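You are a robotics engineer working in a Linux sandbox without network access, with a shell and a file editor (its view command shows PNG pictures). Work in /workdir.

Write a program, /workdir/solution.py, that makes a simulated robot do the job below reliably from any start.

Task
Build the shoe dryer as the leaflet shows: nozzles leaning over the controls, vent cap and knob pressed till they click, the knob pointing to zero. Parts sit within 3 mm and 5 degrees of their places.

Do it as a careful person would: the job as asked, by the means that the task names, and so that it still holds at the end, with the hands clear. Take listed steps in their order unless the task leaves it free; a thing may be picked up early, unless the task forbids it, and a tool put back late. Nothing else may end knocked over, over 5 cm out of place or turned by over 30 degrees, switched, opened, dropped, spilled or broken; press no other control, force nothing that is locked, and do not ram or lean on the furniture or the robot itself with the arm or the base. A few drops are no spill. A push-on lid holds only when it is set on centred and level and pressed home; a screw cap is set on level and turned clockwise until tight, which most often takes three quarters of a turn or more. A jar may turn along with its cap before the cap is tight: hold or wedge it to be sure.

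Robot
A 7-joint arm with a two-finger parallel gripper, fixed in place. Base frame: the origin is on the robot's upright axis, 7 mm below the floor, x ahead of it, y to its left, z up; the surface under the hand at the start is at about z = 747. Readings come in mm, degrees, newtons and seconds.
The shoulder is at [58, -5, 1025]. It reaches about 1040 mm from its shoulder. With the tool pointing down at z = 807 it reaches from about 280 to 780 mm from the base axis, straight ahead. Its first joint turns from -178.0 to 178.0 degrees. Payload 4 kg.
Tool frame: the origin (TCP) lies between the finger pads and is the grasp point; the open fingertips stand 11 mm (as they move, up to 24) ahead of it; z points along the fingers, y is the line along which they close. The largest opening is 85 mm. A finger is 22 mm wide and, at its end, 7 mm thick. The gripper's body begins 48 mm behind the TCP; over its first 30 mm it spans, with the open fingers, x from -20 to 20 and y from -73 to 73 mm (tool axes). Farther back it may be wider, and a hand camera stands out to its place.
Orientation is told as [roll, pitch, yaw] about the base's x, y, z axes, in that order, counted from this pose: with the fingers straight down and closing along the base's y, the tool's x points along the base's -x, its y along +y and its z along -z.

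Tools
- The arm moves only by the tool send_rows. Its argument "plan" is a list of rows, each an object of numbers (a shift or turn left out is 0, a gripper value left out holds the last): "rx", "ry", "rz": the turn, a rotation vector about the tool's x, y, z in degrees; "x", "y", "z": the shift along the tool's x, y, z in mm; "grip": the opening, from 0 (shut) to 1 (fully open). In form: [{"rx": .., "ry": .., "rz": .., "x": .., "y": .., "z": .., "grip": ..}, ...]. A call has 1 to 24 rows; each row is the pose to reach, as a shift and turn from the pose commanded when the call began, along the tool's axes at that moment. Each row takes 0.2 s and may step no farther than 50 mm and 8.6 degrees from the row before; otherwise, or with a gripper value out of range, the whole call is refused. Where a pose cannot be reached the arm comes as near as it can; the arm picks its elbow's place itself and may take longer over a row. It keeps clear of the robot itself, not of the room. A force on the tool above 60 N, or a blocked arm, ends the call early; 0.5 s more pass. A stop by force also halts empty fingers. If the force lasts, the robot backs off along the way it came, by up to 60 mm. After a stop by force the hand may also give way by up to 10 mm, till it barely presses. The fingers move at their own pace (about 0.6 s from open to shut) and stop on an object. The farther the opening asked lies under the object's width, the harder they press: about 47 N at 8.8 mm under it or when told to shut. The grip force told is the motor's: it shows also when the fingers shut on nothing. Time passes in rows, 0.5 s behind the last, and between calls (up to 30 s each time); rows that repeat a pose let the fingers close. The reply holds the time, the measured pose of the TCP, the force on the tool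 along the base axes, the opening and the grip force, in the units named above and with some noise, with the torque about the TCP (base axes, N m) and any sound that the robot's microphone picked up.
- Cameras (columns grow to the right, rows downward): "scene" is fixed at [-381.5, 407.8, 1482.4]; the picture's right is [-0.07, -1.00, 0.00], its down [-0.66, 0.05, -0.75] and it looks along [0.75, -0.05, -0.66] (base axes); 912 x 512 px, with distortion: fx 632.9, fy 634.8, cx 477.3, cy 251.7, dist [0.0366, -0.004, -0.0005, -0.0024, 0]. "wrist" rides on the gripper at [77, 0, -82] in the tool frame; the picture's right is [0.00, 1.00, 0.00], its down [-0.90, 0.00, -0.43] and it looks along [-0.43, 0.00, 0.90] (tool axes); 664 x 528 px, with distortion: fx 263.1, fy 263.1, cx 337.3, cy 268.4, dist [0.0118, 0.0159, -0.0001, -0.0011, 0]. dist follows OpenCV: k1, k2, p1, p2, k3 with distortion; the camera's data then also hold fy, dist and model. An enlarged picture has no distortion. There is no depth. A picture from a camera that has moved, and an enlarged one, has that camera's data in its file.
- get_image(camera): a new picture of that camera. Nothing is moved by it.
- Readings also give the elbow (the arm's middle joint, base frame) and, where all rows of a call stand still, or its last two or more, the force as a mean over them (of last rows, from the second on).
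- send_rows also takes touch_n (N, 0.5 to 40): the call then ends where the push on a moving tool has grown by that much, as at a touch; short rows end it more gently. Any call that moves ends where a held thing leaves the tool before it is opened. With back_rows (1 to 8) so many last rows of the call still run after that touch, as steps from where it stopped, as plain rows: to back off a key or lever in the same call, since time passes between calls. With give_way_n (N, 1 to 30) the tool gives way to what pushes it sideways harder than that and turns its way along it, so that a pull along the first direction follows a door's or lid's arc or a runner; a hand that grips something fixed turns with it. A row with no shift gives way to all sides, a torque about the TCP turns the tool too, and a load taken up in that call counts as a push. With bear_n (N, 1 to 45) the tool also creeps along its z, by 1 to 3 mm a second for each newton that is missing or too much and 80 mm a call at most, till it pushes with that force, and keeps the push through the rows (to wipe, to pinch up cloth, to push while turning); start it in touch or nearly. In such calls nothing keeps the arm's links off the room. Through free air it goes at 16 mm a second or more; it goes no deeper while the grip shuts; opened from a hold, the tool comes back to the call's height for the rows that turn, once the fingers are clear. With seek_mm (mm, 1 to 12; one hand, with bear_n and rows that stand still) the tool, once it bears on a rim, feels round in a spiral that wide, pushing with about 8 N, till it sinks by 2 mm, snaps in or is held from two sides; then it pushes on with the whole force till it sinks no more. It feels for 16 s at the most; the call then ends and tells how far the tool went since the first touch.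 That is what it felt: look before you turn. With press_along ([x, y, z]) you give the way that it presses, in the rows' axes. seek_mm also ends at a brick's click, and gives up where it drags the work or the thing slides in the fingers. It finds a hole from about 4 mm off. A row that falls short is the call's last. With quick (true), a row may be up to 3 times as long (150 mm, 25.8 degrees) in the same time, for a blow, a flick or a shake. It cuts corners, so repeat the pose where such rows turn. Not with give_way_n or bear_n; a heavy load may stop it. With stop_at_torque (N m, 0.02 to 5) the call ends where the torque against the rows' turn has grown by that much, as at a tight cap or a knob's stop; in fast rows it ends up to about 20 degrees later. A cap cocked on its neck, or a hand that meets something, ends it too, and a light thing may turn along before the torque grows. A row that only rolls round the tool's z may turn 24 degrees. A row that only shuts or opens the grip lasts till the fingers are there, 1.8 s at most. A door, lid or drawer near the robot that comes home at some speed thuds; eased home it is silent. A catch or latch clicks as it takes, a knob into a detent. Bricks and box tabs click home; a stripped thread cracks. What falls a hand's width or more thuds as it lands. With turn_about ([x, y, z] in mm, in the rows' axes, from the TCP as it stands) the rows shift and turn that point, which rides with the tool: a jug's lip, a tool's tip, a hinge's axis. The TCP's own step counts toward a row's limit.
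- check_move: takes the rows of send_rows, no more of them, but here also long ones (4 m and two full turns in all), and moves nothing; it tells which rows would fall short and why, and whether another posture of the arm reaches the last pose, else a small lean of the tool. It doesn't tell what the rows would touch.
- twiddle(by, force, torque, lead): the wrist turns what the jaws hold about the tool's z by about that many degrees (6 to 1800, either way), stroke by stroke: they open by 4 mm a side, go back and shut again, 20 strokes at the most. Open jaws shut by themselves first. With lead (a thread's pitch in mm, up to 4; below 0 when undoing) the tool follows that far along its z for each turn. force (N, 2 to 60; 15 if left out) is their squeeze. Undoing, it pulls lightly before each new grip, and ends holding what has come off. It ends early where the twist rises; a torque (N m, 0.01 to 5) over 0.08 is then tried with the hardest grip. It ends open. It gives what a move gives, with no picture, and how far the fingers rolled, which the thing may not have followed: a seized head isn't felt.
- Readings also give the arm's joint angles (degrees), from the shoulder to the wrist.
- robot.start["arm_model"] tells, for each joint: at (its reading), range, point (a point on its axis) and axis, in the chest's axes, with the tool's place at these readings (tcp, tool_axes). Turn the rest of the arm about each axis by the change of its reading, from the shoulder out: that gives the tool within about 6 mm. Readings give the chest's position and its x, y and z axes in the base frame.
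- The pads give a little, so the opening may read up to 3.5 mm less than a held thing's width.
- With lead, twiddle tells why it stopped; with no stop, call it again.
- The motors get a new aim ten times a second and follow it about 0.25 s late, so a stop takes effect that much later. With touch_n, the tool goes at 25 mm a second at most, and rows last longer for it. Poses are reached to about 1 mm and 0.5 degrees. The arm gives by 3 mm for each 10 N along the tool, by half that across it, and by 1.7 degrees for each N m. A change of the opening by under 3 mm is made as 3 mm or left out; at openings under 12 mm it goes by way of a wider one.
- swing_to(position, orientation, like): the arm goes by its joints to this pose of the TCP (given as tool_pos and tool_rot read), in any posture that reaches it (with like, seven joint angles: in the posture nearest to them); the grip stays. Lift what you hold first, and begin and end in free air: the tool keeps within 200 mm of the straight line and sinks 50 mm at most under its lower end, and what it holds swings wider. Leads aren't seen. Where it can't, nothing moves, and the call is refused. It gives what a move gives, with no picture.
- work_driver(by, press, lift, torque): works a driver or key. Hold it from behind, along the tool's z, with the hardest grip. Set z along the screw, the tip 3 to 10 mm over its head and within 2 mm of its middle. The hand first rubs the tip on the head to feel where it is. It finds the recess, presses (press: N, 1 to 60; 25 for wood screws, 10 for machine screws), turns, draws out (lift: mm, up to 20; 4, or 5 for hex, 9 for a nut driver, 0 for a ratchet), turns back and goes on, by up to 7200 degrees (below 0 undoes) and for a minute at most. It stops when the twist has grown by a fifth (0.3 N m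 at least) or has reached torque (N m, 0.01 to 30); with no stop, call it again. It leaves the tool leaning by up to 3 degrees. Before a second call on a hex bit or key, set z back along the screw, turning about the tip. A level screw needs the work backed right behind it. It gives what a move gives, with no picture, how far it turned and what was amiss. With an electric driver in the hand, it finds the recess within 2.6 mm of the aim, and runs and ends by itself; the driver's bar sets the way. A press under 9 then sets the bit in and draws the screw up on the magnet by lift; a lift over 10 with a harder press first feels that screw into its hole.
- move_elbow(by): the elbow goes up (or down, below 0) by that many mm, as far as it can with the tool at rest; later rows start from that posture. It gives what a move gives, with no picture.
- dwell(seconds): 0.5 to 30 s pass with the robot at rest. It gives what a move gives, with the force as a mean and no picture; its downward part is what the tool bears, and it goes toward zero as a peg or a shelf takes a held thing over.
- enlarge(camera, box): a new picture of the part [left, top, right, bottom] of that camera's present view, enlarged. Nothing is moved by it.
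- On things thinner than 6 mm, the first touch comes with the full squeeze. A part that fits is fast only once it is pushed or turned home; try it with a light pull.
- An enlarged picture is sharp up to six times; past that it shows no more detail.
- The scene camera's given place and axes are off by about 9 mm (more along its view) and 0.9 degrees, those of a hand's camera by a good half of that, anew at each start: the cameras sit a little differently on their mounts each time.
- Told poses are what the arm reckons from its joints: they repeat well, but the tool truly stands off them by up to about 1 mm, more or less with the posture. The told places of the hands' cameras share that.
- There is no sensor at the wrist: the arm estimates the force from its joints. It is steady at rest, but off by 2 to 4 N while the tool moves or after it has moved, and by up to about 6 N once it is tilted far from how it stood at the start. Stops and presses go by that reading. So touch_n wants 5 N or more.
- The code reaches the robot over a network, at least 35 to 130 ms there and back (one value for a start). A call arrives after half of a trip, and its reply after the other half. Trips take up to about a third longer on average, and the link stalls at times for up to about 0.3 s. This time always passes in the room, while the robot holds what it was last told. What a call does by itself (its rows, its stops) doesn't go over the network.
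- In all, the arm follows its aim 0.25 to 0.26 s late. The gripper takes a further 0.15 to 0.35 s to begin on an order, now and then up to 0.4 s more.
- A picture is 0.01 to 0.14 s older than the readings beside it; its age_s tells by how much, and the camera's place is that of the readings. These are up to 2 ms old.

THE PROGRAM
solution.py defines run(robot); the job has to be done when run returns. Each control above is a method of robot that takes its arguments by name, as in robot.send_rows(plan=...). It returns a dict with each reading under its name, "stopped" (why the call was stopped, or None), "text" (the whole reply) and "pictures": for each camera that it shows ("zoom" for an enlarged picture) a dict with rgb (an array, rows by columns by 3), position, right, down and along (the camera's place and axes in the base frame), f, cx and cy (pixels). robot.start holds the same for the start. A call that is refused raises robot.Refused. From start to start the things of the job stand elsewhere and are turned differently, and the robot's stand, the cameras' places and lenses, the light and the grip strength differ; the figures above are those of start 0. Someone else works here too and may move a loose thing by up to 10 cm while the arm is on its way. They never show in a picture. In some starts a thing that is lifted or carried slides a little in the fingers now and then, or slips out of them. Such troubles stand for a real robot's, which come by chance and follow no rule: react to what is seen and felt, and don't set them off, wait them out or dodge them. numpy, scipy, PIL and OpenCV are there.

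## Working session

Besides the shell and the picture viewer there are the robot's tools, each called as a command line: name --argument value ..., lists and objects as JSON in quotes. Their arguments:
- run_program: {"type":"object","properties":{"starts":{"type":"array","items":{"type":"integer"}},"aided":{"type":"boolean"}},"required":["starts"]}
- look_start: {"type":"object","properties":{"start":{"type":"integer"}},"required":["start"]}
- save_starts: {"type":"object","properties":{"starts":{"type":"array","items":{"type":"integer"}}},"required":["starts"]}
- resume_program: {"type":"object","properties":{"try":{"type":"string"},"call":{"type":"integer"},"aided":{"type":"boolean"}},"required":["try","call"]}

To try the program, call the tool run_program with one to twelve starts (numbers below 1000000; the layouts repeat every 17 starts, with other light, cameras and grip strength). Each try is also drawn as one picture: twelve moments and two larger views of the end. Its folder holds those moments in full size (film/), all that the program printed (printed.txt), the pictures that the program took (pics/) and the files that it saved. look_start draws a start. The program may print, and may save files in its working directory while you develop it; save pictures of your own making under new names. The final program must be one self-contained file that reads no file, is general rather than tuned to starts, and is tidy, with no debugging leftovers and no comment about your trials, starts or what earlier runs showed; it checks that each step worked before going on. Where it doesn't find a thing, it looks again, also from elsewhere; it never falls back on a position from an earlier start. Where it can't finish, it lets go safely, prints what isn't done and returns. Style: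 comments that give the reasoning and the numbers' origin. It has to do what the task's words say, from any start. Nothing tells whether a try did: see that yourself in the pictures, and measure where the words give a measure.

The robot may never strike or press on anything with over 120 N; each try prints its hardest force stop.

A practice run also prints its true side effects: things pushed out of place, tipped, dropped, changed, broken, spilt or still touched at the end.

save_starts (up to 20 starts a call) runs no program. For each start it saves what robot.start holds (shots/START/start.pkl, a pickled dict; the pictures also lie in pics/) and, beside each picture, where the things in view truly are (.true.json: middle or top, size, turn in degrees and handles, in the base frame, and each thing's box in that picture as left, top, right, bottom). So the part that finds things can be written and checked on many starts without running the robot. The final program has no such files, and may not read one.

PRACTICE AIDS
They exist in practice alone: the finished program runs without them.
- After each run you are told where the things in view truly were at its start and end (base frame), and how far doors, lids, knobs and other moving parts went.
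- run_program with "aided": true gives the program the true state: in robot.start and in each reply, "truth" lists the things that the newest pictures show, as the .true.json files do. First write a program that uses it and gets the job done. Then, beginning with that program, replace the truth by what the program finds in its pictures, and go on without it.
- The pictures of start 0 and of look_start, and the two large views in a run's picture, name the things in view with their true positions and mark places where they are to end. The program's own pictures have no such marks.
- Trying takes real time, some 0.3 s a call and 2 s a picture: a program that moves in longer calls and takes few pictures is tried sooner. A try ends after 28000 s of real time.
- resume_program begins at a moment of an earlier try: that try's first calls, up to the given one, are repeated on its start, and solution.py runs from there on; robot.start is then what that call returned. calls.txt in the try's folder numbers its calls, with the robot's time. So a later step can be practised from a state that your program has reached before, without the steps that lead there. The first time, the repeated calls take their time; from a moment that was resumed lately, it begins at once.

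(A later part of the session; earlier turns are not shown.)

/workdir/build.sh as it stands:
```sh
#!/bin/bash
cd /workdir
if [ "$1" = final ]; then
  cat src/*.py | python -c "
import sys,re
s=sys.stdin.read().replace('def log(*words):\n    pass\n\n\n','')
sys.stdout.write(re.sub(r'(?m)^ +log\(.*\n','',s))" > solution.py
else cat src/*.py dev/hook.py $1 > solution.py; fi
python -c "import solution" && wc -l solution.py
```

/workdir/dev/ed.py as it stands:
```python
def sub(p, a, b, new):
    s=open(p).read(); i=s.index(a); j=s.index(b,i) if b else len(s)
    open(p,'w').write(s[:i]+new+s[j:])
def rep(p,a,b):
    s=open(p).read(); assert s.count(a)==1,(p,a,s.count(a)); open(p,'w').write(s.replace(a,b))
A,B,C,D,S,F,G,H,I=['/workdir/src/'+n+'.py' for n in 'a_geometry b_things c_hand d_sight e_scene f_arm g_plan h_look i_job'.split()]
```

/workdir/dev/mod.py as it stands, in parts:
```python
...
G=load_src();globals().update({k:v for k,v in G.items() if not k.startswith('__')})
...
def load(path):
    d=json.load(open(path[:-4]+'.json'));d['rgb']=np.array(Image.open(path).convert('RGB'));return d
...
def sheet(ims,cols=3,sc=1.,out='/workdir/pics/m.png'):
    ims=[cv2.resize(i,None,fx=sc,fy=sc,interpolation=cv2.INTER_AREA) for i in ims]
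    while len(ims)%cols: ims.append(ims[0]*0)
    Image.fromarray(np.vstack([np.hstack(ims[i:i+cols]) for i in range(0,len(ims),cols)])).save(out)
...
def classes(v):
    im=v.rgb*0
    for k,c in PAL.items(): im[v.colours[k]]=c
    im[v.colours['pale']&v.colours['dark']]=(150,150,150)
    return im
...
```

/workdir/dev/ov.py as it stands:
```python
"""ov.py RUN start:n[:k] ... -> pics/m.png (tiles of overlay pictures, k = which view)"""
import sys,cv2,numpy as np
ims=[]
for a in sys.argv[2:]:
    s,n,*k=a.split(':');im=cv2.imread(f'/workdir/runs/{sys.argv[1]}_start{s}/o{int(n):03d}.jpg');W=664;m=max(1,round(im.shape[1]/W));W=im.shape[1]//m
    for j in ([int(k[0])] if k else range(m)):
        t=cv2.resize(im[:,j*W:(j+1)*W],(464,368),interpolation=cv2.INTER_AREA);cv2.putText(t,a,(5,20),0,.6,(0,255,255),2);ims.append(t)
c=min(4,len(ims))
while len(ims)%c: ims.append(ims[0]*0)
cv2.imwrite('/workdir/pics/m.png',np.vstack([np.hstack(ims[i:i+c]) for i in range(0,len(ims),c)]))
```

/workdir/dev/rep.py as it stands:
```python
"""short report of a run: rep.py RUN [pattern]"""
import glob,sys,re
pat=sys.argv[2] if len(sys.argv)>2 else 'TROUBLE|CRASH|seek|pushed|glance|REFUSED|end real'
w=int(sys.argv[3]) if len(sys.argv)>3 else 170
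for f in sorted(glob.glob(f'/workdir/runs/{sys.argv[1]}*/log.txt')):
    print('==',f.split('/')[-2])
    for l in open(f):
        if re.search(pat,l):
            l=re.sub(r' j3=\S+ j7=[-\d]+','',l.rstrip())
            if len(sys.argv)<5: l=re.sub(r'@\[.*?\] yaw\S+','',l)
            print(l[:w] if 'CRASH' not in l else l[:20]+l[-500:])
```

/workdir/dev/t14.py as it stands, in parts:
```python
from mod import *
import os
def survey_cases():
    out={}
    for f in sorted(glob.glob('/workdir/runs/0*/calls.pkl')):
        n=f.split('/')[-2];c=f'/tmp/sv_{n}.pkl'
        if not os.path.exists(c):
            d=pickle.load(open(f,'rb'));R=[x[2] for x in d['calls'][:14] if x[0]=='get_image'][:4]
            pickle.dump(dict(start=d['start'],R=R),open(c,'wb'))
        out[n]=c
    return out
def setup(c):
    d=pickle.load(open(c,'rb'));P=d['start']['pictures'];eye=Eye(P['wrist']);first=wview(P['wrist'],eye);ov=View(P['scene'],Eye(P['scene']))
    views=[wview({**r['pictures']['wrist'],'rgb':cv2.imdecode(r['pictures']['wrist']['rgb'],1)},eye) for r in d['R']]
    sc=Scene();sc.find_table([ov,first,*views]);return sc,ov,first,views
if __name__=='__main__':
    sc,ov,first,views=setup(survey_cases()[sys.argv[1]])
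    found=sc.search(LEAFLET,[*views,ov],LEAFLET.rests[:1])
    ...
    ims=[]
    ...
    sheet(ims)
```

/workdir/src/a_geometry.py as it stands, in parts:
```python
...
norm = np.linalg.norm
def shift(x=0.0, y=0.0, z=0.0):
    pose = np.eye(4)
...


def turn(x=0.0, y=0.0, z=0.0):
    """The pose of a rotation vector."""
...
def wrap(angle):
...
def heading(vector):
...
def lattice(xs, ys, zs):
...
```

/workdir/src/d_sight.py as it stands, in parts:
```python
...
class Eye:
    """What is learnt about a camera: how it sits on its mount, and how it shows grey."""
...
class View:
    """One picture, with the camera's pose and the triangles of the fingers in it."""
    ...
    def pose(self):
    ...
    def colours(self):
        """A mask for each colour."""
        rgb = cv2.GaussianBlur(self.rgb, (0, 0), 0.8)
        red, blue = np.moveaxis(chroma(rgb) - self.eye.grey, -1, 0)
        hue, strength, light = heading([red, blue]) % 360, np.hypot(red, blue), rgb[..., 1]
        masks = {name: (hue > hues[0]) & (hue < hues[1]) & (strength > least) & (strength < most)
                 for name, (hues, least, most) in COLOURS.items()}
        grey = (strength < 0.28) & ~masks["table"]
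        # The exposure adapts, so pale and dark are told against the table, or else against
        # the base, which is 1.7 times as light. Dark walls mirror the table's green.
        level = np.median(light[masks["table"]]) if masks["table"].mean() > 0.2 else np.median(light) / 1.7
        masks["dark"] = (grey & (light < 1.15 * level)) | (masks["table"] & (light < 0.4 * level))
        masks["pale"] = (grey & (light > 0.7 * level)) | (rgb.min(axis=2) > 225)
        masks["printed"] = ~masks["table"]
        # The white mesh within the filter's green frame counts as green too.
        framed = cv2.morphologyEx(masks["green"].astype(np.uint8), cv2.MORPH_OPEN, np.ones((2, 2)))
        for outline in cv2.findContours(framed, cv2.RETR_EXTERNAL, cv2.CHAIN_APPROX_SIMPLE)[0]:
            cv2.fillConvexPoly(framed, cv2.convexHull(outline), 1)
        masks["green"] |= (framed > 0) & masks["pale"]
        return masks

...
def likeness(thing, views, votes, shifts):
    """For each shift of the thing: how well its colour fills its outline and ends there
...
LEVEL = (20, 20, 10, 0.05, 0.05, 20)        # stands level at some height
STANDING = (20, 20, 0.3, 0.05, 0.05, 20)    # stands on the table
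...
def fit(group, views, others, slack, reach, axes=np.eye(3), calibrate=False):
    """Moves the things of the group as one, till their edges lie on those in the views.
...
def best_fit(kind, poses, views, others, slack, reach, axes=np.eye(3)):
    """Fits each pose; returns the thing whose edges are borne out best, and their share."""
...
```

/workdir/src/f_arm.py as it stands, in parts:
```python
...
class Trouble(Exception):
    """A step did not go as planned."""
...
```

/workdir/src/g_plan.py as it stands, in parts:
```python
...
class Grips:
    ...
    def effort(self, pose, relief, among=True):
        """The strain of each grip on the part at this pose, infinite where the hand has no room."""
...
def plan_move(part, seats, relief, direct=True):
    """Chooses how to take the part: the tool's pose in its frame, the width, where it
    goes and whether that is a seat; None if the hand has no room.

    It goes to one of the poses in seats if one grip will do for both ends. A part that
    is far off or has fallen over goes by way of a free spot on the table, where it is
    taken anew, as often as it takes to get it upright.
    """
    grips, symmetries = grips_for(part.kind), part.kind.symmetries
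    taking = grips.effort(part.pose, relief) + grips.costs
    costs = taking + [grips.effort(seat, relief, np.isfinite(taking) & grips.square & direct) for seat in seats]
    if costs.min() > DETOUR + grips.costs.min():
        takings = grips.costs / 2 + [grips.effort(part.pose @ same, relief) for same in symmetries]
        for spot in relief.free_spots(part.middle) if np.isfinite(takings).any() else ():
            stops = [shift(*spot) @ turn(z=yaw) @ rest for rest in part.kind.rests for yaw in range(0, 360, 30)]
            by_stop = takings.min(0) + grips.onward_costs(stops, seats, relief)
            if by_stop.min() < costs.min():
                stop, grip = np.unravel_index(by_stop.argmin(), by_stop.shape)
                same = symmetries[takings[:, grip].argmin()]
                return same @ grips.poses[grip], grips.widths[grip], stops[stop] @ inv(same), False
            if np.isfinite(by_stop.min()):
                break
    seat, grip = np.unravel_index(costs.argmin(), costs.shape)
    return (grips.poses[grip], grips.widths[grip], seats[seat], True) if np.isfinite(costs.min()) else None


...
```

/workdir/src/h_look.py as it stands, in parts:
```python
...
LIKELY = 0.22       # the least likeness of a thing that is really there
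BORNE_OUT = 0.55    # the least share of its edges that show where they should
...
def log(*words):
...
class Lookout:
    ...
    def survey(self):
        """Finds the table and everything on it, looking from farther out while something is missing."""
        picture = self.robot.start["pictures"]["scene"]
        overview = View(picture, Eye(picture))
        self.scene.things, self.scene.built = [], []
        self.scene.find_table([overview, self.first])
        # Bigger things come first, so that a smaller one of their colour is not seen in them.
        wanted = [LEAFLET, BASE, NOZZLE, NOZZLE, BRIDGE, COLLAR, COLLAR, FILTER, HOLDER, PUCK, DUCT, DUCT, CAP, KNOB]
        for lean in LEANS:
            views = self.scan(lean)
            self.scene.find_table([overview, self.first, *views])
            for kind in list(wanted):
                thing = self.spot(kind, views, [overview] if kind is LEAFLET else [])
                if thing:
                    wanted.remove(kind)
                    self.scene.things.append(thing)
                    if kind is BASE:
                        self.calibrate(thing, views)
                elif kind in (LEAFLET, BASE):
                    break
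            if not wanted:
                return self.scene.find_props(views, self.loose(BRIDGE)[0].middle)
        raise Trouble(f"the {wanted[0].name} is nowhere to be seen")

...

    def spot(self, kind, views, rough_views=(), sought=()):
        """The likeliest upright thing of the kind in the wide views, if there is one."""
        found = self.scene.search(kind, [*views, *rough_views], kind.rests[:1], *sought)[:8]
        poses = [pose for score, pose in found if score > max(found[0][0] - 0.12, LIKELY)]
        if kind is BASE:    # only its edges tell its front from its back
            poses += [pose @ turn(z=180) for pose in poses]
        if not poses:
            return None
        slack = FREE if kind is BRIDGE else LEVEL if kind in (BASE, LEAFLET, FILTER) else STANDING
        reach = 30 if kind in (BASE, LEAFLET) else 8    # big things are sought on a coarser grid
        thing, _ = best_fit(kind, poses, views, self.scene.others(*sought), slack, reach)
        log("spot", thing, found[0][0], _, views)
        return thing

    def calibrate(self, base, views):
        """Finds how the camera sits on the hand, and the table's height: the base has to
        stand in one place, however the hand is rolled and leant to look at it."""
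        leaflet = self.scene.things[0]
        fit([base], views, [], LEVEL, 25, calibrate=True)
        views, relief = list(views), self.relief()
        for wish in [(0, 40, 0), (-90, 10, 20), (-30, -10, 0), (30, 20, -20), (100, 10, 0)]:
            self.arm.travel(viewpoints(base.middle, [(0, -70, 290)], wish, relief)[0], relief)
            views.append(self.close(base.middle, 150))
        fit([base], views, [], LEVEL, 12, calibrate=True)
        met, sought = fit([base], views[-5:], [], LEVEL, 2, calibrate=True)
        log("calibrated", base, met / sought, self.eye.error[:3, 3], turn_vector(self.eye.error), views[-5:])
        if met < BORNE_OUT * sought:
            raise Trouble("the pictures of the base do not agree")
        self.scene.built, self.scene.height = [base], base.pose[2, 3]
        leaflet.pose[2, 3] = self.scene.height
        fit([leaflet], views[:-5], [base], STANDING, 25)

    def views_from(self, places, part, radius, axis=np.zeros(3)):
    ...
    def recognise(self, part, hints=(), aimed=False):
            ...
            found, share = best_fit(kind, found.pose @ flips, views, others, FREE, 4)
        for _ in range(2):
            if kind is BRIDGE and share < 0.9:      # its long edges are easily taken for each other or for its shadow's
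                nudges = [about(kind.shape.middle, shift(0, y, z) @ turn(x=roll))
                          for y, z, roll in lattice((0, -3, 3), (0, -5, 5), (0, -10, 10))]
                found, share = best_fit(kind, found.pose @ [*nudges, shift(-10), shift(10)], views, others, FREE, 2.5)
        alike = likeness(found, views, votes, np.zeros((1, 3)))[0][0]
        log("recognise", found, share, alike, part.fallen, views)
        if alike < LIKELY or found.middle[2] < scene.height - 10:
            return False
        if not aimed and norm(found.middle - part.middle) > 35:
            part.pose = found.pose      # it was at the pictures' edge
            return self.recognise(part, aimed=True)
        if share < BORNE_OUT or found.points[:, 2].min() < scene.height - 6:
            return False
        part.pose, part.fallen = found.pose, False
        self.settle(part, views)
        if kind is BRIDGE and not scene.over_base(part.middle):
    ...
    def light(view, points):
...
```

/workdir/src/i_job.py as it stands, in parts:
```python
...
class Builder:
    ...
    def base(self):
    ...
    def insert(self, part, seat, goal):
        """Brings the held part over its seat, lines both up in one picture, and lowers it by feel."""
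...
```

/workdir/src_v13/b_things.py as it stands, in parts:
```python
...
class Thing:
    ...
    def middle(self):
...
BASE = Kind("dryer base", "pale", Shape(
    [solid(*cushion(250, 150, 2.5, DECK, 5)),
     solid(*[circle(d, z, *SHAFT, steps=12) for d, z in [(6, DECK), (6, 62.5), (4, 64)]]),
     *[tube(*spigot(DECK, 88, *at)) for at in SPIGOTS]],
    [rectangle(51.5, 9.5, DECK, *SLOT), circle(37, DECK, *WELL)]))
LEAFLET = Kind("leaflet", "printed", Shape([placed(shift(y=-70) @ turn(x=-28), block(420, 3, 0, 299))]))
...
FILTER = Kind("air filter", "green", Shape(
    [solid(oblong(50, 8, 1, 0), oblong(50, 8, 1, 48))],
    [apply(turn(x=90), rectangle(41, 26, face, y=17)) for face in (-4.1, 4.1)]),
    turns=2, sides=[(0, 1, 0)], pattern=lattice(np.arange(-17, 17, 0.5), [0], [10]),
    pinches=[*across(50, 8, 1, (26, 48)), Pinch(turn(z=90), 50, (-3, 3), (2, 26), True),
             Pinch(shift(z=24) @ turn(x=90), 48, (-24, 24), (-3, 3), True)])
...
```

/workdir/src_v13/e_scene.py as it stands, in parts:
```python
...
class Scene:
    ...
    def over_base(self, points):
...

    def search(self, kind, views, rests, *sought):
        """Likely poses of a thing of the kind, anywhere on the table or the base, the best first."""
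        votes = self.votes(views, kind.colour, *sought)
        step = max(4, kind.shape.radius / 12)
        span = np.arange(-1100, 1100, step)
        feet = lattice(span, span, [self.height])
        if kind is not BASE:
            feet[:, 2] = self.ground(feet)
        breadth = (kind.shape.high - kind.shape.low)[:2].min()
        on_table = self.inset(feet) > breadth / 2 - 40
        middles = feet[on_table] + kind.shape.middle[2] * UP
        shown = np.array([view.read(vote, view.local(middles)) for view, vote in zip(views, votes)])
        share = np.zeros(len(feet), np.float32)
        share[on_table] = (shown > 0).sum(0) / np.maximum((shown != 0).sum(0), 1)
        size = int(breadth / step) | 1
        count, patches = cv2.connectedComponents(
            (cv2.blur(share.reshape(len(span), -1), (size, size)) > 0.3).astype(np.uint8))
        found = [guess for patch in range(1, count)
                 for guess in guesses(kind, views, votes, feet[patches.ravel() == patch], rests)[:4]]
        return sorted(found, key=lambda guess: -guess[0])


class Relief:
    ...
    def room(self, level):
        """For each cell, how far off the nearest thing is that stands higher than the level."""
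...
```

View /workdir/pics/m.png

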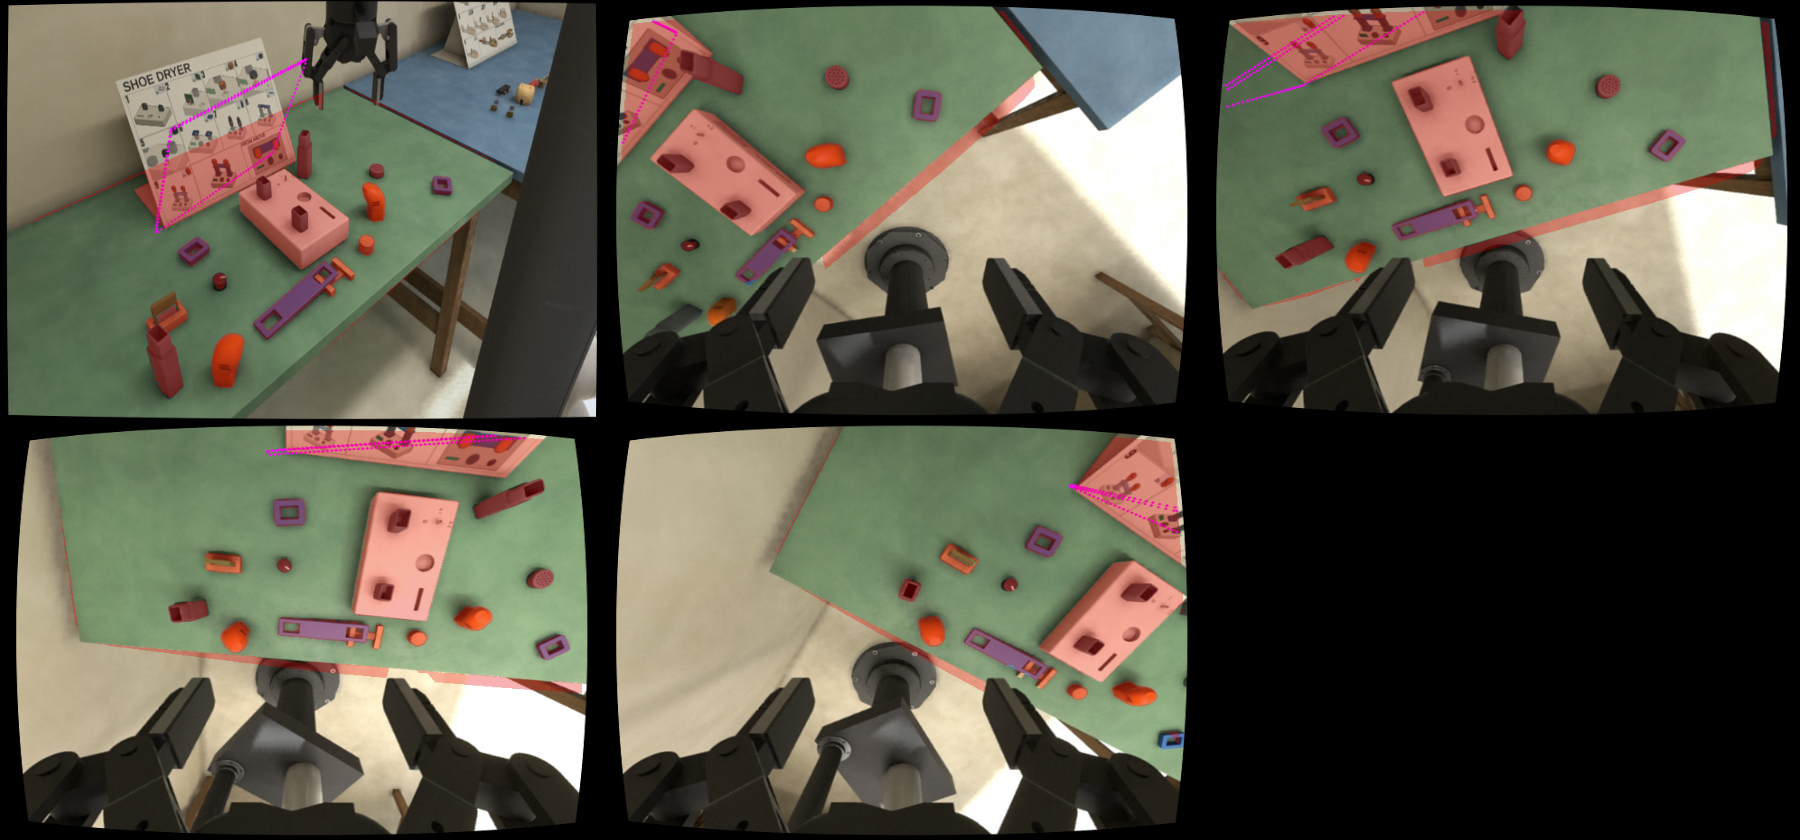

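```bash
cd /workdir && python - <<'EOF'
import sys; sys.path.insert(0,'/workdir/dev')
from ed import *
rep(S,'''    def search(self, kind, views, rests, *sought):''','''    def find_leaflet(self, views):
        """The leaflet stands facing the robot. Much of it shows against the room, where
        colour tells nothing, so many poses are tried by their edges."""
        votes, found = self.votes(views, LEAFLET.colour), []
        for yaw in range(0, 360, 8):
            feet = self.table[np.abs(wrap(heading(self.table.T) - yaw - 90)) < 50]
            scores = likeness(Thing(LEAFLET, turn(z=yaw)), views, votes, feet)[0]
            while scores.max(initial=0) > LIKELY:
                foot = feet[scores.argmax()]
                found.append((scores.max(), shift(*foot) @ turn(z=yaw)))
                scores[norm(feet - foot, axis=1) < 50] = 0
        poses = [pose for _, pose in sorted(found, key=lambda guess: -guess[0])[:40]]
        leaflet, share = best_fit(LEAFLET, poses, views, [], LEVEL, 40) if poses else (None, 0)
        log("spot", leaflet, len(found), share, views[1:])
        return leaflet if share > 0.75 * BORNE_OUT else None

    def search(self, kind, views, rests, *sought):''')
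EOF
cat > dev/t15.py <<'EOF'
from t14 import *
import mod
K=list(survey_cases().items());K=[k for k in K if k[0]>'009' and not k[0].startswith('015')]
out=[]
for n,c in K[int(sys.argv[1])::2]:
    sc,ov,first,views=setup(c);L=[];G['log']=lambda *w:L.append(w)
    t0=time.time();sc.find_leaflet([ov,*views]);dt=time.time()-t0
    s=int(n.split('start')[1])%17;T=[x for f in glob.glob(f'/workdir/shots/{s}/pics/*.true.json') for x in (lambda t:t if isinstance(t,list) else t['things'])(json.load(open(f))) if x['name']=='leaflet']
    f=L[0][1];e=(norm((f.middle-T[0]['centre'])[:2]),wrap(heading(f.pose[:,0])-T[0]['yaw'])) if T else (-1,0)
    out.append(f"{n[1:3]}_{n[9:]} {e[0]:.0f}mm {e[1]:.0f}° {L[0][3]:.2f}")
print('; '.join(out),dt)
EOF
export OMP_NUM_THREADS=1 OPENBLAS_NUM_THREADS=1; python dev/t15.py 0 > /tmp/a.txt 2>&1 & cd /workdir; python dev/t15.py 1; wait; cat /tmp/a.txt
```

```text
09_8 -1mm 0° 0.55; 10_16 16mm 1° 0.69; 10_8 -1mm 0° 0.55; 11_12 -1mm 0° 0.73; 11_5 -1mm 0° 0.59; 11_9 -1mm 0° 0.77; 12_19 -1mm 0° 0.69; 12_21 -1mm 0° 0.78; 12_23 20mm -0° 0.52; 12_27 -1mm 0° 0.61; 12_30 9mm -0° 0.64; 12_32 -1mm 0° 0.65; 13_35 -1mm 0° 0.57; 13_37 -1mm 0° 0.51; 13_39 -1mm 0° 0.61; 13_41 -1mm 0° 0.53; 13_46 -1mm 0° 0.56; 13_50 19mm -1° 0.56; 14_103 -1mm 0° 0.75; 14_105 -1mm 0° 0.68; 14_107 -1mm 0° 0.57; 14_109 -1mm 0° 0.59; 14_111 -1mm 0° 0.71; 14_113 -1mm 0° 0.60; 16_115 18mm -1° 0.58; 16_117 -1mm 0° 0.68; 16_2041 -1mm 0° 0.67; 16_4720 -1mm 0° 0.60; 16_6951 -1mm 0° 0.52; 16_8127 -1mm 0° 0.65 3.6550939083099365
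09_16 21mm 1° 0.72; 10_0 -1mm 0° 0.54; 10_2 -1mm 0° 0.59; 11_10 -1mm 0° 0.55; 11_3 -1mm 0° 0.67; 11_7 -1mm 0° 0.67; 12_18 -1mm 0° 0.62; 12_20 -1mm 0° 0.64; 12_22 -1mm 0° 0.74; 12_25 -1mm 0° 0.57; 12_28 -1mm 0° 0.60; 12_31 -1mm 0° 0.53; 13_34 -1mm 0° 0.50; 13_36 -1mm 0° 0.66; 13_38 -1mm 0° 0.54; 13_40 27mm -0° 0.67; 13_43 -1mm 0° 0.64; 13_48 -1mm 0° 0.63; 14_102 -1mm 0° 0.56; 14_104 -1mm 0° 0.58; 14_106 -1mm 0° 0.62; 14_108 21mm -0° 0.60; 14_110 -1mm 0° 0.69; 14_112 -1mm 0° 0.65; 16_114 -1mm 0° 0.74; 16_116 -1mm 0° 0.52; 16_118 20mm 1° 0.54; 16_3505 -1mm 0° 0.58; 16_5833 -1mm 0° 0.78; 16_7012 -1mm 0° 0.67 3.432459592819214
```

```bash
cd /workdir && cat > dev/t15.py <<'EOF'
from t14 import *
K=list(survey_cases().items());K=[k for k in K if k[0]>'009' and not k[0].startswith('015')]
for s in range(int(sys.argv[1]),17,2):
    out=[]
    for n,c in K:
        if int(n.split('start')[1])%17!=s: continue
        sc,ov,first,views=setup(c);L=[];G['log']=lambda *w:L.append(w)
        f=sc.find_leaflet([ov,*views]);m=f.middle;a,b=fit([f],views,[],LEVEL,25)
        out.append(f"{m[0]:.0f},{m[1]:.0f},{m[2]:.0f}/{heading(f.pose[:,0]):.0f} d{norm((f.middle-m)[:2]):.0f} {a/b:.2f}")
    T=[x for f in glob.glob(f'/workdir/shots/{s}/pics/*.true.json') for x in (lambda t:t if isinstance(t,list) else t['things'])(json.load(open(f))) if x['name']=='leaflet']
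    print(s,'; '.join(out),(T[0]['centre'],T[0]['size']) if T else '')
EOF
export OMP_NUM_THREADS=1 OPENBLAS_NUM_THREADS=1; python dev/t15.py 0 > /tmp/a.txt 2>&1 & cd /workdir; python dev/t15.py 1; wait; cat /tmp/a.txt
```

```text
1 923,343,881/-58 d0 0.67; 899,420,861/-61 d2 0.57; 891,414,864/-58 d1 0.84; 893,418,864/-58 d1 0.80; 878,413,872/-58 d0 0.77 
3 472,702,875/-38 d0 0.72; 484,705,874/-39 d0 0.78; 483,707,873/-39 d0 0.65; 478,706,874/-38 d5 0.59; 482,710,885/-39 d5 0.72 
5 816,489,854/-65 d6 0.66; 806,482,856/-66 d0 0.98; 801,482,893/-66 d1 0.64; 832,492,893/-66 d11 0.50 
7 519,723,873/-29 d4 0.67; 510,729,886/-29 d0 0.64; 515,744,853/-28 d10 0.71 
9 533,669,885/-29 d0 0.91; 542,682,871/-29 d0 0.76; 535,672,885/-29 d0 0.88 
11 456,766,894/-27 d5 0.75; 437,773,874/-28 d1 0.57; 456,762,880/-27 d0 0.74 
13 780,268,861/-73 d6 0.73; 772,264,851/-73 d1 0.64 ([788.0, 271.0, 872.0], [420.0, 193.0, 265.0])
15 660,589,866/-40 d0 0.91; 643,586,894/-38 d0 0.81; 652,600,872/-39 d3 0.58 
0 727,505,876/-47 d2 0.54; 723,522,872/-46 d0 0.65; 724,516,881/-46 d0 0.70 
2 647,627,874/-55 d0 0.71; 657,629,865/-56 d2 0.90; 650,636,890/-55 d10 0.61; 650,630,863/-56 d1 0.64; 639,623,862/-56 d0 0.81 
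4 830,107,876/-81 d0 0.91; 840,113,883/-81 d7 0.65; 829,114,882/-81 d5 0.78 
6 833,182,864/-67 d0 0.67; 828,177,869/-67 d5 0.90; 834,179,865/-67 d1 0.74 ([852.0, 189.0, 867.0], [420.0, 193.0, 265.0])
8 635,736,885/-30 d16 0.55; 635,736,884/-29 d16 0.61; 606,721,871/-30 d0 0.78; 601,711,885/-30 d0 0.95; 602,712,894/-30 d0 0.91 
10 770,525,867/-53 d3 0.53; 762,512,878/-55 d7 0.70; 781,527,853/-54 d8 0.73 
12 830,211,880/-82 d0 0.85; 830,216,872/-81 d3 0.65; 834,215,873/-82 d0 0.89 
14 718,680,867/-28 d1 0.61; 628,731,849/-30 d12 0.72; 619,723,890/-31 d9 0.76 
16 472,677,891/-35 d0 0.92; 475,680,901/-36 d5 0.92; 474,677,853/-35 d1 0.54; 471,679,872/-36 d1 0.57 ([487.0, 691.0, 882.0], [420.0, 193.0, 265.0])
```

```bash
cd /workdir && python - <<'EOF'
import sys; sys.path.insert(0,'/workdir/dev')
from ed import *
rep(S,'''        leaflet, share = best_fit(LEAFLET, poses, views, [], LEVEL, 40) if poses else (None, 0)
''','''        if not poses:
            return None
        leaflet, _ = best_fit(LEAFLET, poses, views, [], LEVEL, 40)
        # The lines between its panels are easily taken for its sides.
        poses = [leaflet.pose @ shift(*slide) for slide in lattice(range(-125, 126, 25), (-20, 0, 20), [0])]
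        leaflet, share = best_fit(LEAFLET, poses, views, [], LEVEL, 25)
''')
EOF
export OMP_NUM_THREADS=1 OPENBLAS_NUM_THREADS=1; python dev/t15.py 0 > /tmp/a.txt 2>&1 & cd /workdir; python dev/t15.py 1; wait; cat /tmp/a.txt
```

```text
1 898,413,871/-59 d17 0.81; 894,421,856/-59 d9 0.71; 895,408,864/-58 d8 0.85; 893,419,864/-58 d1 0.80; 878,413,872/-58 d0 0.77 
3 472,702,875/-38 d0 0.72; 481,702,867/-39 d4 0.78; 480,704,866/-39 d4 0.65; 477,706,874/-38 d5 0.55; 481,705,886/-39 d0 0.72 
5 810,487,859/-65 d0 0.66; 806,482,856/-66 d0 0.98; 800,479,895/-66 d3 0.64; 828,504,892/-64 d2 0.50 
7 519,723,873/-29 d4 0.69; 489,741,885/-28 d0 0.69; 515,745,853/-27 d8 0.71 
9 533,669,885/-29 d0 0.91; 544,687,879/-29 d5 0.78; 533,669,879/-29 d4 0.88 
11 455,766,894/-27 d6 0.75; 437,773,874/-28 d1 0.56; 456,762,880/-27 d0 0.75 
13 780,268,861/-73 d6 0.73; 772,264,851/-73 d1 0.64 ([788.0, 271.0, 872.0], [420.0, 193.0, 265.0])
15 660,589,866/-40 d0 0.90; 640,583,886/-39 d4 0.82; 646,583,869/-39 d11 0.61 
0 736,502,871/-47 d11 0.54; 728,518,870/-46 d6 0.65; 724,516,881/-46 d0 0.70 
2 652,631,885/-55 d1 0.72; 657,629,864/-56 d2 0.90; 650,636,890/-55 d9 0.59; 646,628,865/-56 d4 0.64; 639,623,862/-56 d0 0.81 
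4 830,107,876/-81 d0 0.91; 842,114,886/-80 d3 0.64; 824,113,872/-81 d0 0.76 
6 841,185,865/-67 d8 0.67; 828,177,869/-67 d5 0.90; 824,184,870/-67 d12 0.74 ([852.0, 189.0, 867.0], [420.0, 193.0, 265.0])
8 595,713,906/-32 d14 0.57; 595,714,905/-32 d14 0.57; 606,721,871/-30 d0 0.78; 599,707,880/-30 d4 0.94; 602,712,894/-30 d0 0.91 
10 766,515,882/-53 d8 0.58; 762,511,878/-55 d8 0.70; 781,527,853/-54 d8 0.74 
12 830,211,880/-82 d0 0.85; 823,206,876/-81 d9 0.65; 834,215,873/-82 d0 0.89 
14 616,745,865/-30 d5 0.47; 623,746,840/-30 d3 0.70; 630,732,883/-31 d7 0.77 
16 472,676,891/-35 d0 0.92; 472,676,891/-36 d0 0.92; 474,701,836/-34 d17 0.50; 471,679,872/-36 d1 0.57 ([487.0, 691.0, 882.0], [420.0, 193.0, 265.0])
```

```bash
cd /workdir && python - <<'EOF'
import sys; sys.path.insert(0,'/workdir/dev')
from ed import *
rep(H,'thing = self.spot(kind, views, [overview] if kind is LEAFLET else [])','thing = self.scene.find_leaflet([overview, *views]) if kind is LEAFLET else self.spot(kind, views)')
rep(H,'def spot(self, kind, views, rough_views=(), sought=()):','def spot(self, kind, views, sought=()):')
rep(H,'self.scene.search(kind, [*views, *rough_views], ','self.scene.search(kind, views, ')
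rep(H,'LEVEL if kind in (BASE, LEAFLET, FILTER)','LEVEL if kind in (BASE, FILTER)')
rep(H,'reach = 30 if kind in (BASE, LEAFLET) else 8    # big things are sought on a coarser grid','reach = 30 if kind is BASE else 8   # it is sought on a coarser grid')
rep(H,'''        fit([base], views, [], LEVEL, 12, calibrate=True)
''','''        base.pose = best_fit(BASE, [base.pose, base.pose @ turn(z=180)], views, [], LEVEL, 12)[0].pose
        fit([base], views, [], LEVEL, 12, calibrate=True)
''')
rep(H,'''        fit([leaflet], views[:-5], [base], STANDING, 25)
''','''        poses = [leaflet.pose @ shift(y=slide) for slide in range(-30, 31, 15)]
        leaflet.pose = best_fit(LEAFLET, poses, views[:-5], [base], STANDING, 25)[0].pose
        log("leaflet", leaflet)
''')
rep(G,'''    seat, grip = np.unravel_index(costs.argmin(), costs.shape)
    return (grips.poses[grip], grips.widths[grip], seats[seat], True) if np.isfinite(costs.min()) else None
''','''    if np.isfinite(costs.min()):
        seat, grip = np.unravel_index(costs.argmin(), costs.shape)
        return grips.poses[grip], grips.widths[grip], seats[seat], True
    if np.isinf([grips.effort(seat, relief, grips.square) for seat in seats]).all():
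        raise Trouble(f"the hand has no room at the {part.kind.name}'s seat")
    return None
''')
rep(G,"None if the hand has no room.","None if the hand has no room to take it.")
EOF
python dev/ov.py 016 114:54 114:55; python dev/rep.py 016 "check duct bridge|recognise duct bridge" 100 | grep -B1 check | grep recog; python dev/rep.py 016_start117 "nozzle" 150 | tail -22
```

```text
[250 474s]#54 recognise duct bridge tilt172.4 0.64 0.62 False
[255 501s]#55 recognise duct bridge tilt0.1 0.89 0.65 False
[245 444s]#51 recognise duct bridge tilt1.4 0.93 0.59 False
[240 417s]#51 recognise duct bridge tilt0.8 0.87 0.59 False
[228 420s]#49 recognise duct bridge tilt0.4 0.84 0.63 False
[239 438s]#52 recognise duct bridge tilt1.1 0.93 0.61 False
[242 438s]#51 recognise duct bridge tilt0.7 0.85 0.66 False
[239 430s]#52 recognise duct bridge tilt0.8 0.83 0.60 False
[243 424s]#53 recognise duct bridge tilt0.7 0.86 0.66 False
[228 436s]#49 recognise duct bridge tilt179.5 0.84 0.60 False
[228 409s]#49 recognise duct bridge tilt0.4 0.95 0.67 False
[230 408s]#49 recognise duct bridge tilt1.5 0.90 0.63 False
[235 450s]#51 pregrasp nozzle tilt0.0 0.98 [0.61, -1.05, -0.12]
[242 463s]#52 in hand nozzle tilt0.3 0.99 [0.16, 0.46, 0.77] [-0.0, -0.0, -0.07]
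[250 478s]#53 recognise nozzle tilt0.3 0.70 0.42 False
[250 478s] check nozzle tilt0.0 [1.54, 2.13, 0.08] [-0.01, -0.03, 0.31]
[255 504s]#54 recognise nozzle tilt1.5 0.68 0.75 False
[255 504s] loose nozzle tilt0.0 [281.0, -388.0, -149.0] [-0.0, 0.0, -157.0]
[256 504s] plan nozzle tilt0.0 46.00 True [629.0, 15.0, 800.0, -28.0, 0.0, 0.0] [640.0, 59.0, 948.0, 86.0, -0.0, 0.0] [-0.0, -6.0, 28.0]
[258 518s]#55 pregrasp nozzle tilt0.0 0.99 [0.37, 0.5, 0.01]
[262 529s] TROUBLE the nozzle slipped out of the fingers
[267 536s]#56 recognise nozzle tilt95.7 0.78 0.73 True
[271 556s]#57 recognise nozzle tilt95.5 0.64 0.75 True
[271 556s] loose nozzle tilt95.5 [149.0, -198.0, -160.0] [-17.0, -112.0, -93.0]
[272 556s] plan nozzle tilt95.5 39.50 False [599.0, 38.0, 791.0, 32.0, -13.0, -14.0] [579.0, 34.0, 800.0, 27.0, 32.0, 71.0] [3.0, -7.0, 46.0]
[274 577s]#58 pregrasp nozzle tilt95.5 0.72 [1.39, 1.31, 0.07]
[285 599s]#59 recognise nozzle tilt1.1 0.67 0.75 False
[285 599s] loose nozzle tilt0.0 [149.0, -208.0, -149.0] [-0.0, 0.0, -141.0]
[286 599s] plan nozzle tilt0.0 46.00 True [585.0, 36.0, 800.0, -32.0, -0.0, 0.0] [640.0, 59.0, 948.0, 86.0, -0.0, 0.0] [-0.0, -6.0, 28.0]
[288 616s]#60 pregrasp nozzle tilt0.0 0.98 [-0.84, -0.04, -0.23]
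[295 630s]#61 in hand nozzle tilt0.2 0.96 [1.4, 0.53, -0.42] [0.0, -0.0, -0.06]
[300 635s]#62 in hand nozzle tilt0.0 0.96 [-0.04, 0.14, 0.14] [0.0, -0.0, -0.06]
[308 651s]#63 recognise nozzle tilt0.2 0.67 0.33 False
[308 651s] check nozzle tilt0.0 [1.25, 0.48, -0.53] [-0.02, -0.02, 1.19]
```

View /workdir/pics/m.png

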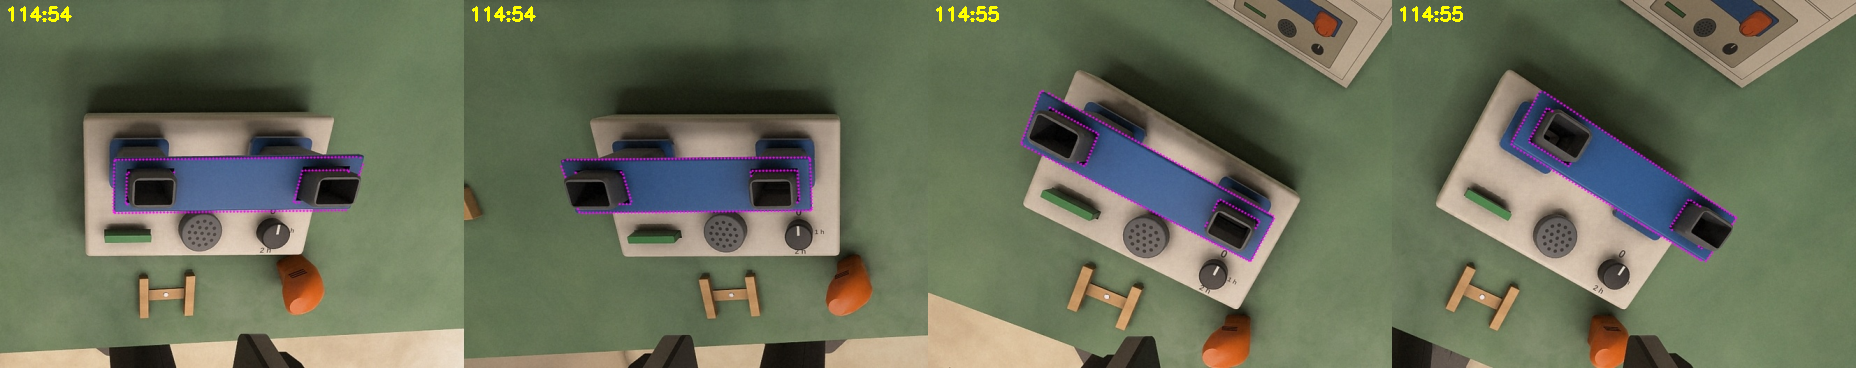

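```bash
cd /workdir && cat > dev/marg.py <<'EOF'
import glob,re,collections,sys,json
D=collections.defaultdict(list)
for f in sorted(glob.glob('/workdir/runs/01[2-9]*/log.txt')+glob.glob('/workdir/runs/02*/log.txt')):
    n=f.split('/')[-2].replace('_start',':')[1:];last=None
    for l in open(f):
        m=re.search(r'#(\d+) recognise (.*?)@.* (\S+) (\S+) (True|False)$',l)
        if m: last=m
        c=re.search(r'\] (check|loose) (.*?)@.*(\[.*?\]) (\[.*?\])$',l)
        if c and last:
            D[c[1],c[2],'share'].append((float(last[3]),n+'#'+last[1]));D[c[1],c[2],'alike'].append((float(last[4]),n+'#'+last[1]))
            if c[1]=='check':
                o=json.loads(c[3]);D['check',c[2],'-off'].append((-round((o[0]**2+o[1]**2)**.5,1),n));D['check',c[2],'-gap'].append((-o[2],n))
        m=re.search(r'#(\d+) (pregrasp|in hand) (.*?)@.*? ([01]\.\d\d) \[',l)
        if m and m[2]=='in hand': D[m[2],m[3],'share'].append((float(m[4]),n+'#'+m[1]))
        m=re.search(r'calibrated .*? ([01]\.\d\d) \[',l)
        if m: D['cal','','share'].append((float(m[1]),n))
for k in sorted(D):
    v=sorted(D[k])[:3]
    if v[0][0]<{'share':.7,'alike':.45,'-off':-2,'-gap':-1.5}[k[2]]: print(*k,len(D[k]),' '.join(f'{a}({b})' for a,b in v))
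EOF
python dev/marg.py
```

```text
check air duct share 94 0.65(14:107#41) 0.66(13:39#58) 0.67(14:110#41)
check air filter alike 48 0.27(16:6951#8) 0.29(12:27#8) 0.29(12:32#8)
check drip collar share 94 0.66(12:31#37) 0.67(14:104#37) 0.69(12:28#41)
check duct bridge -off 50 -2.3(16:117) -1.4(13:37) -1.3(13:50)
check duct bridge share 50 0.62(13:37#84) 0.64(16:114#54) 0.72(13:50#75)
check nozzle -off 94 -2.6(16:117) -1.9(12:28) -1.3(16:117)
check nozzle alike 94 0.33(16:117#63) 0.34(14:109#57) 0.36(13:43#67)
check nozzle share 94 0.67(16:117#63) 0.68(12:28#59) 0.7(16:117#53)
check timer knob -gap 94 -2.14(13:39) -2.13(12:27) -1.81(14:108)
check vent cap -gap 96 -2.03(14:105) -1.81(16:116) -1.77(16:114)
check vent cap alike 96 0.25(14:106#32) 0.35(14:106#30) 0.36(13:38#27)
in hand nozzle share 99 0.26(12:27#64) 0.37(12:20#52) 0.87(14:104#56)
loose air filter alike 26 0.44(14:103#8) 0.48(16:3505#4) 0.5(14:106#4)
loose duct bridge share 29 0.68(14:105#49) 0.74(14:107#48) 0.78(14:105#46)
loose nozzle share 60 0.61(14:110#56) 0.64(16:117#50) 0.64(16:117#57)
```

```bash
cd /workdir && grep -h calibrated runs/016_start117/log.txt | cut -c1-200; grep -h "#32 " runs/014_start106/log.txt | cut -c1-20;  grep -h "#8 " runs/016_start6951/log.txt | cut -c1-20; cat > dev/cl.py <<'EOF'
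from mod import *
import re
ims=[]
for a in sys.argv[1:]:
    r,s,n=re.split('[:#]',a);f=f'/workdir/runs/0{r}_start{s}'
    k=int([l for l in open(f+'/log.txt') if f']#{n} ' in l][0][1:].split()[0]);d=pickle.load(open(f+'/calls.pkl','rb'))
    p=[c[2] for c in d['calls'][:k] if c[0]=='enlarge'][-1]['pictures']['zoom']
    v=View({**p,'rgb':cv2.imdecode(p['rgb'],1)},Eye(d['start']['pictures']['wrist']));ims+=[cv2.resize(i,(440,350)) for i in (v.rgb,classes(v))]
sheet(ims,4)
EOF
python dev/cl.py 14:106#32 16:6951#8 16:117#63 14:109#57
```

```text
[19 36s j3=-50 j7=50]#3 calibrated dryer base@[330.7, 507.2, 794.7] yaw-125.6 tilt0.0 0.79 [1.85, -4.85, 9.58] [0.13, 0.01, 0.71]
[130 236s j3=-6 j7=3
[40 77s j3=2 j7=-17]
```

View /workdir/pics/m.png

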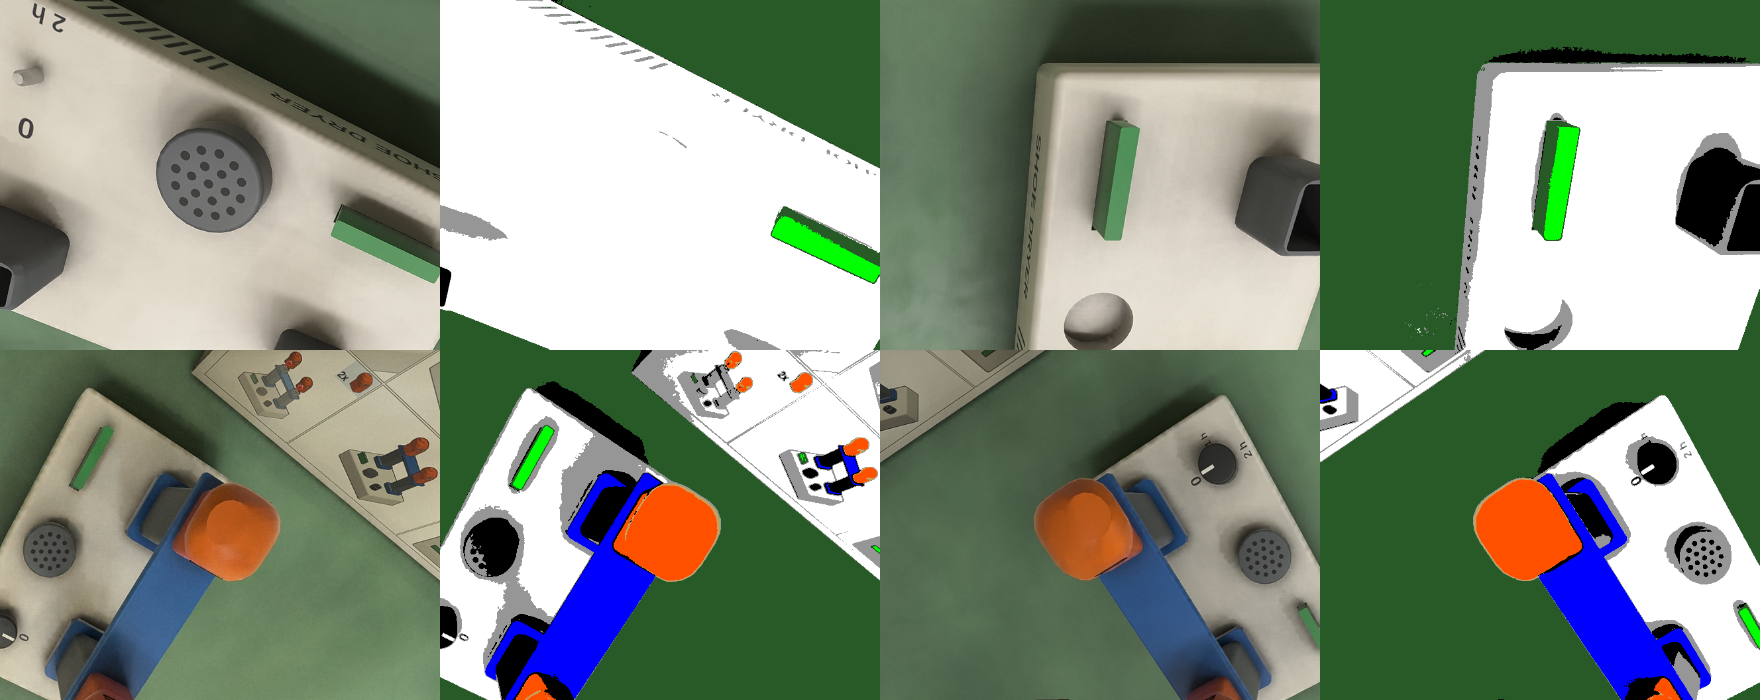

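```bash
cd /workdir && python - <<'EOF'
import sys; sys.path.insert(0,'/workdir/dev')
from ed import *
rep(D,'''        # The exposure adapts, so pale and dark are told against the table, or else against
        # the base, which is 1.7 times as light. Dark walls mirror the table's green.
        level = np.median(light[masks["table"]]) if masks["table"].mean() > 0.2 else np.median(light) / 1.7
''','''        # The exposure adapts, so pale and dark are told against the table or, where it fills the
        # view, against the base, which is 1.7 times as light. Dark walls mirror the table's green.
        level = max(np.median(light[masks["table"]]) if masks["table"].mean() > 0.2 else 0, np.median(light) / 1.7)
''')
rep(H,'''        if alike < LIKELY or found.middle[2] < scene.height - 10:
''','''        least = LIKELY / 2 if scene.over_base(found.middle) else LIKELY     # a seat hides much of its part
        if alike < least or found.middle[2] < scene.height - 10:
''')
EOF
./build.sh; python -c "
print([(s,s%17) for s in [10201,20410,30617,41830,52047,63256,74471,85680,96893,108100,119317]])"
```

```text
1891 solution.py
[(10201, 1), (20410, 10), (30617, 0), (41830, 10), (52047, 10), (63256, 16), (74471, 11), (85680, 0), (96893, 10), (108100, 14), (119317, 11)]
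```

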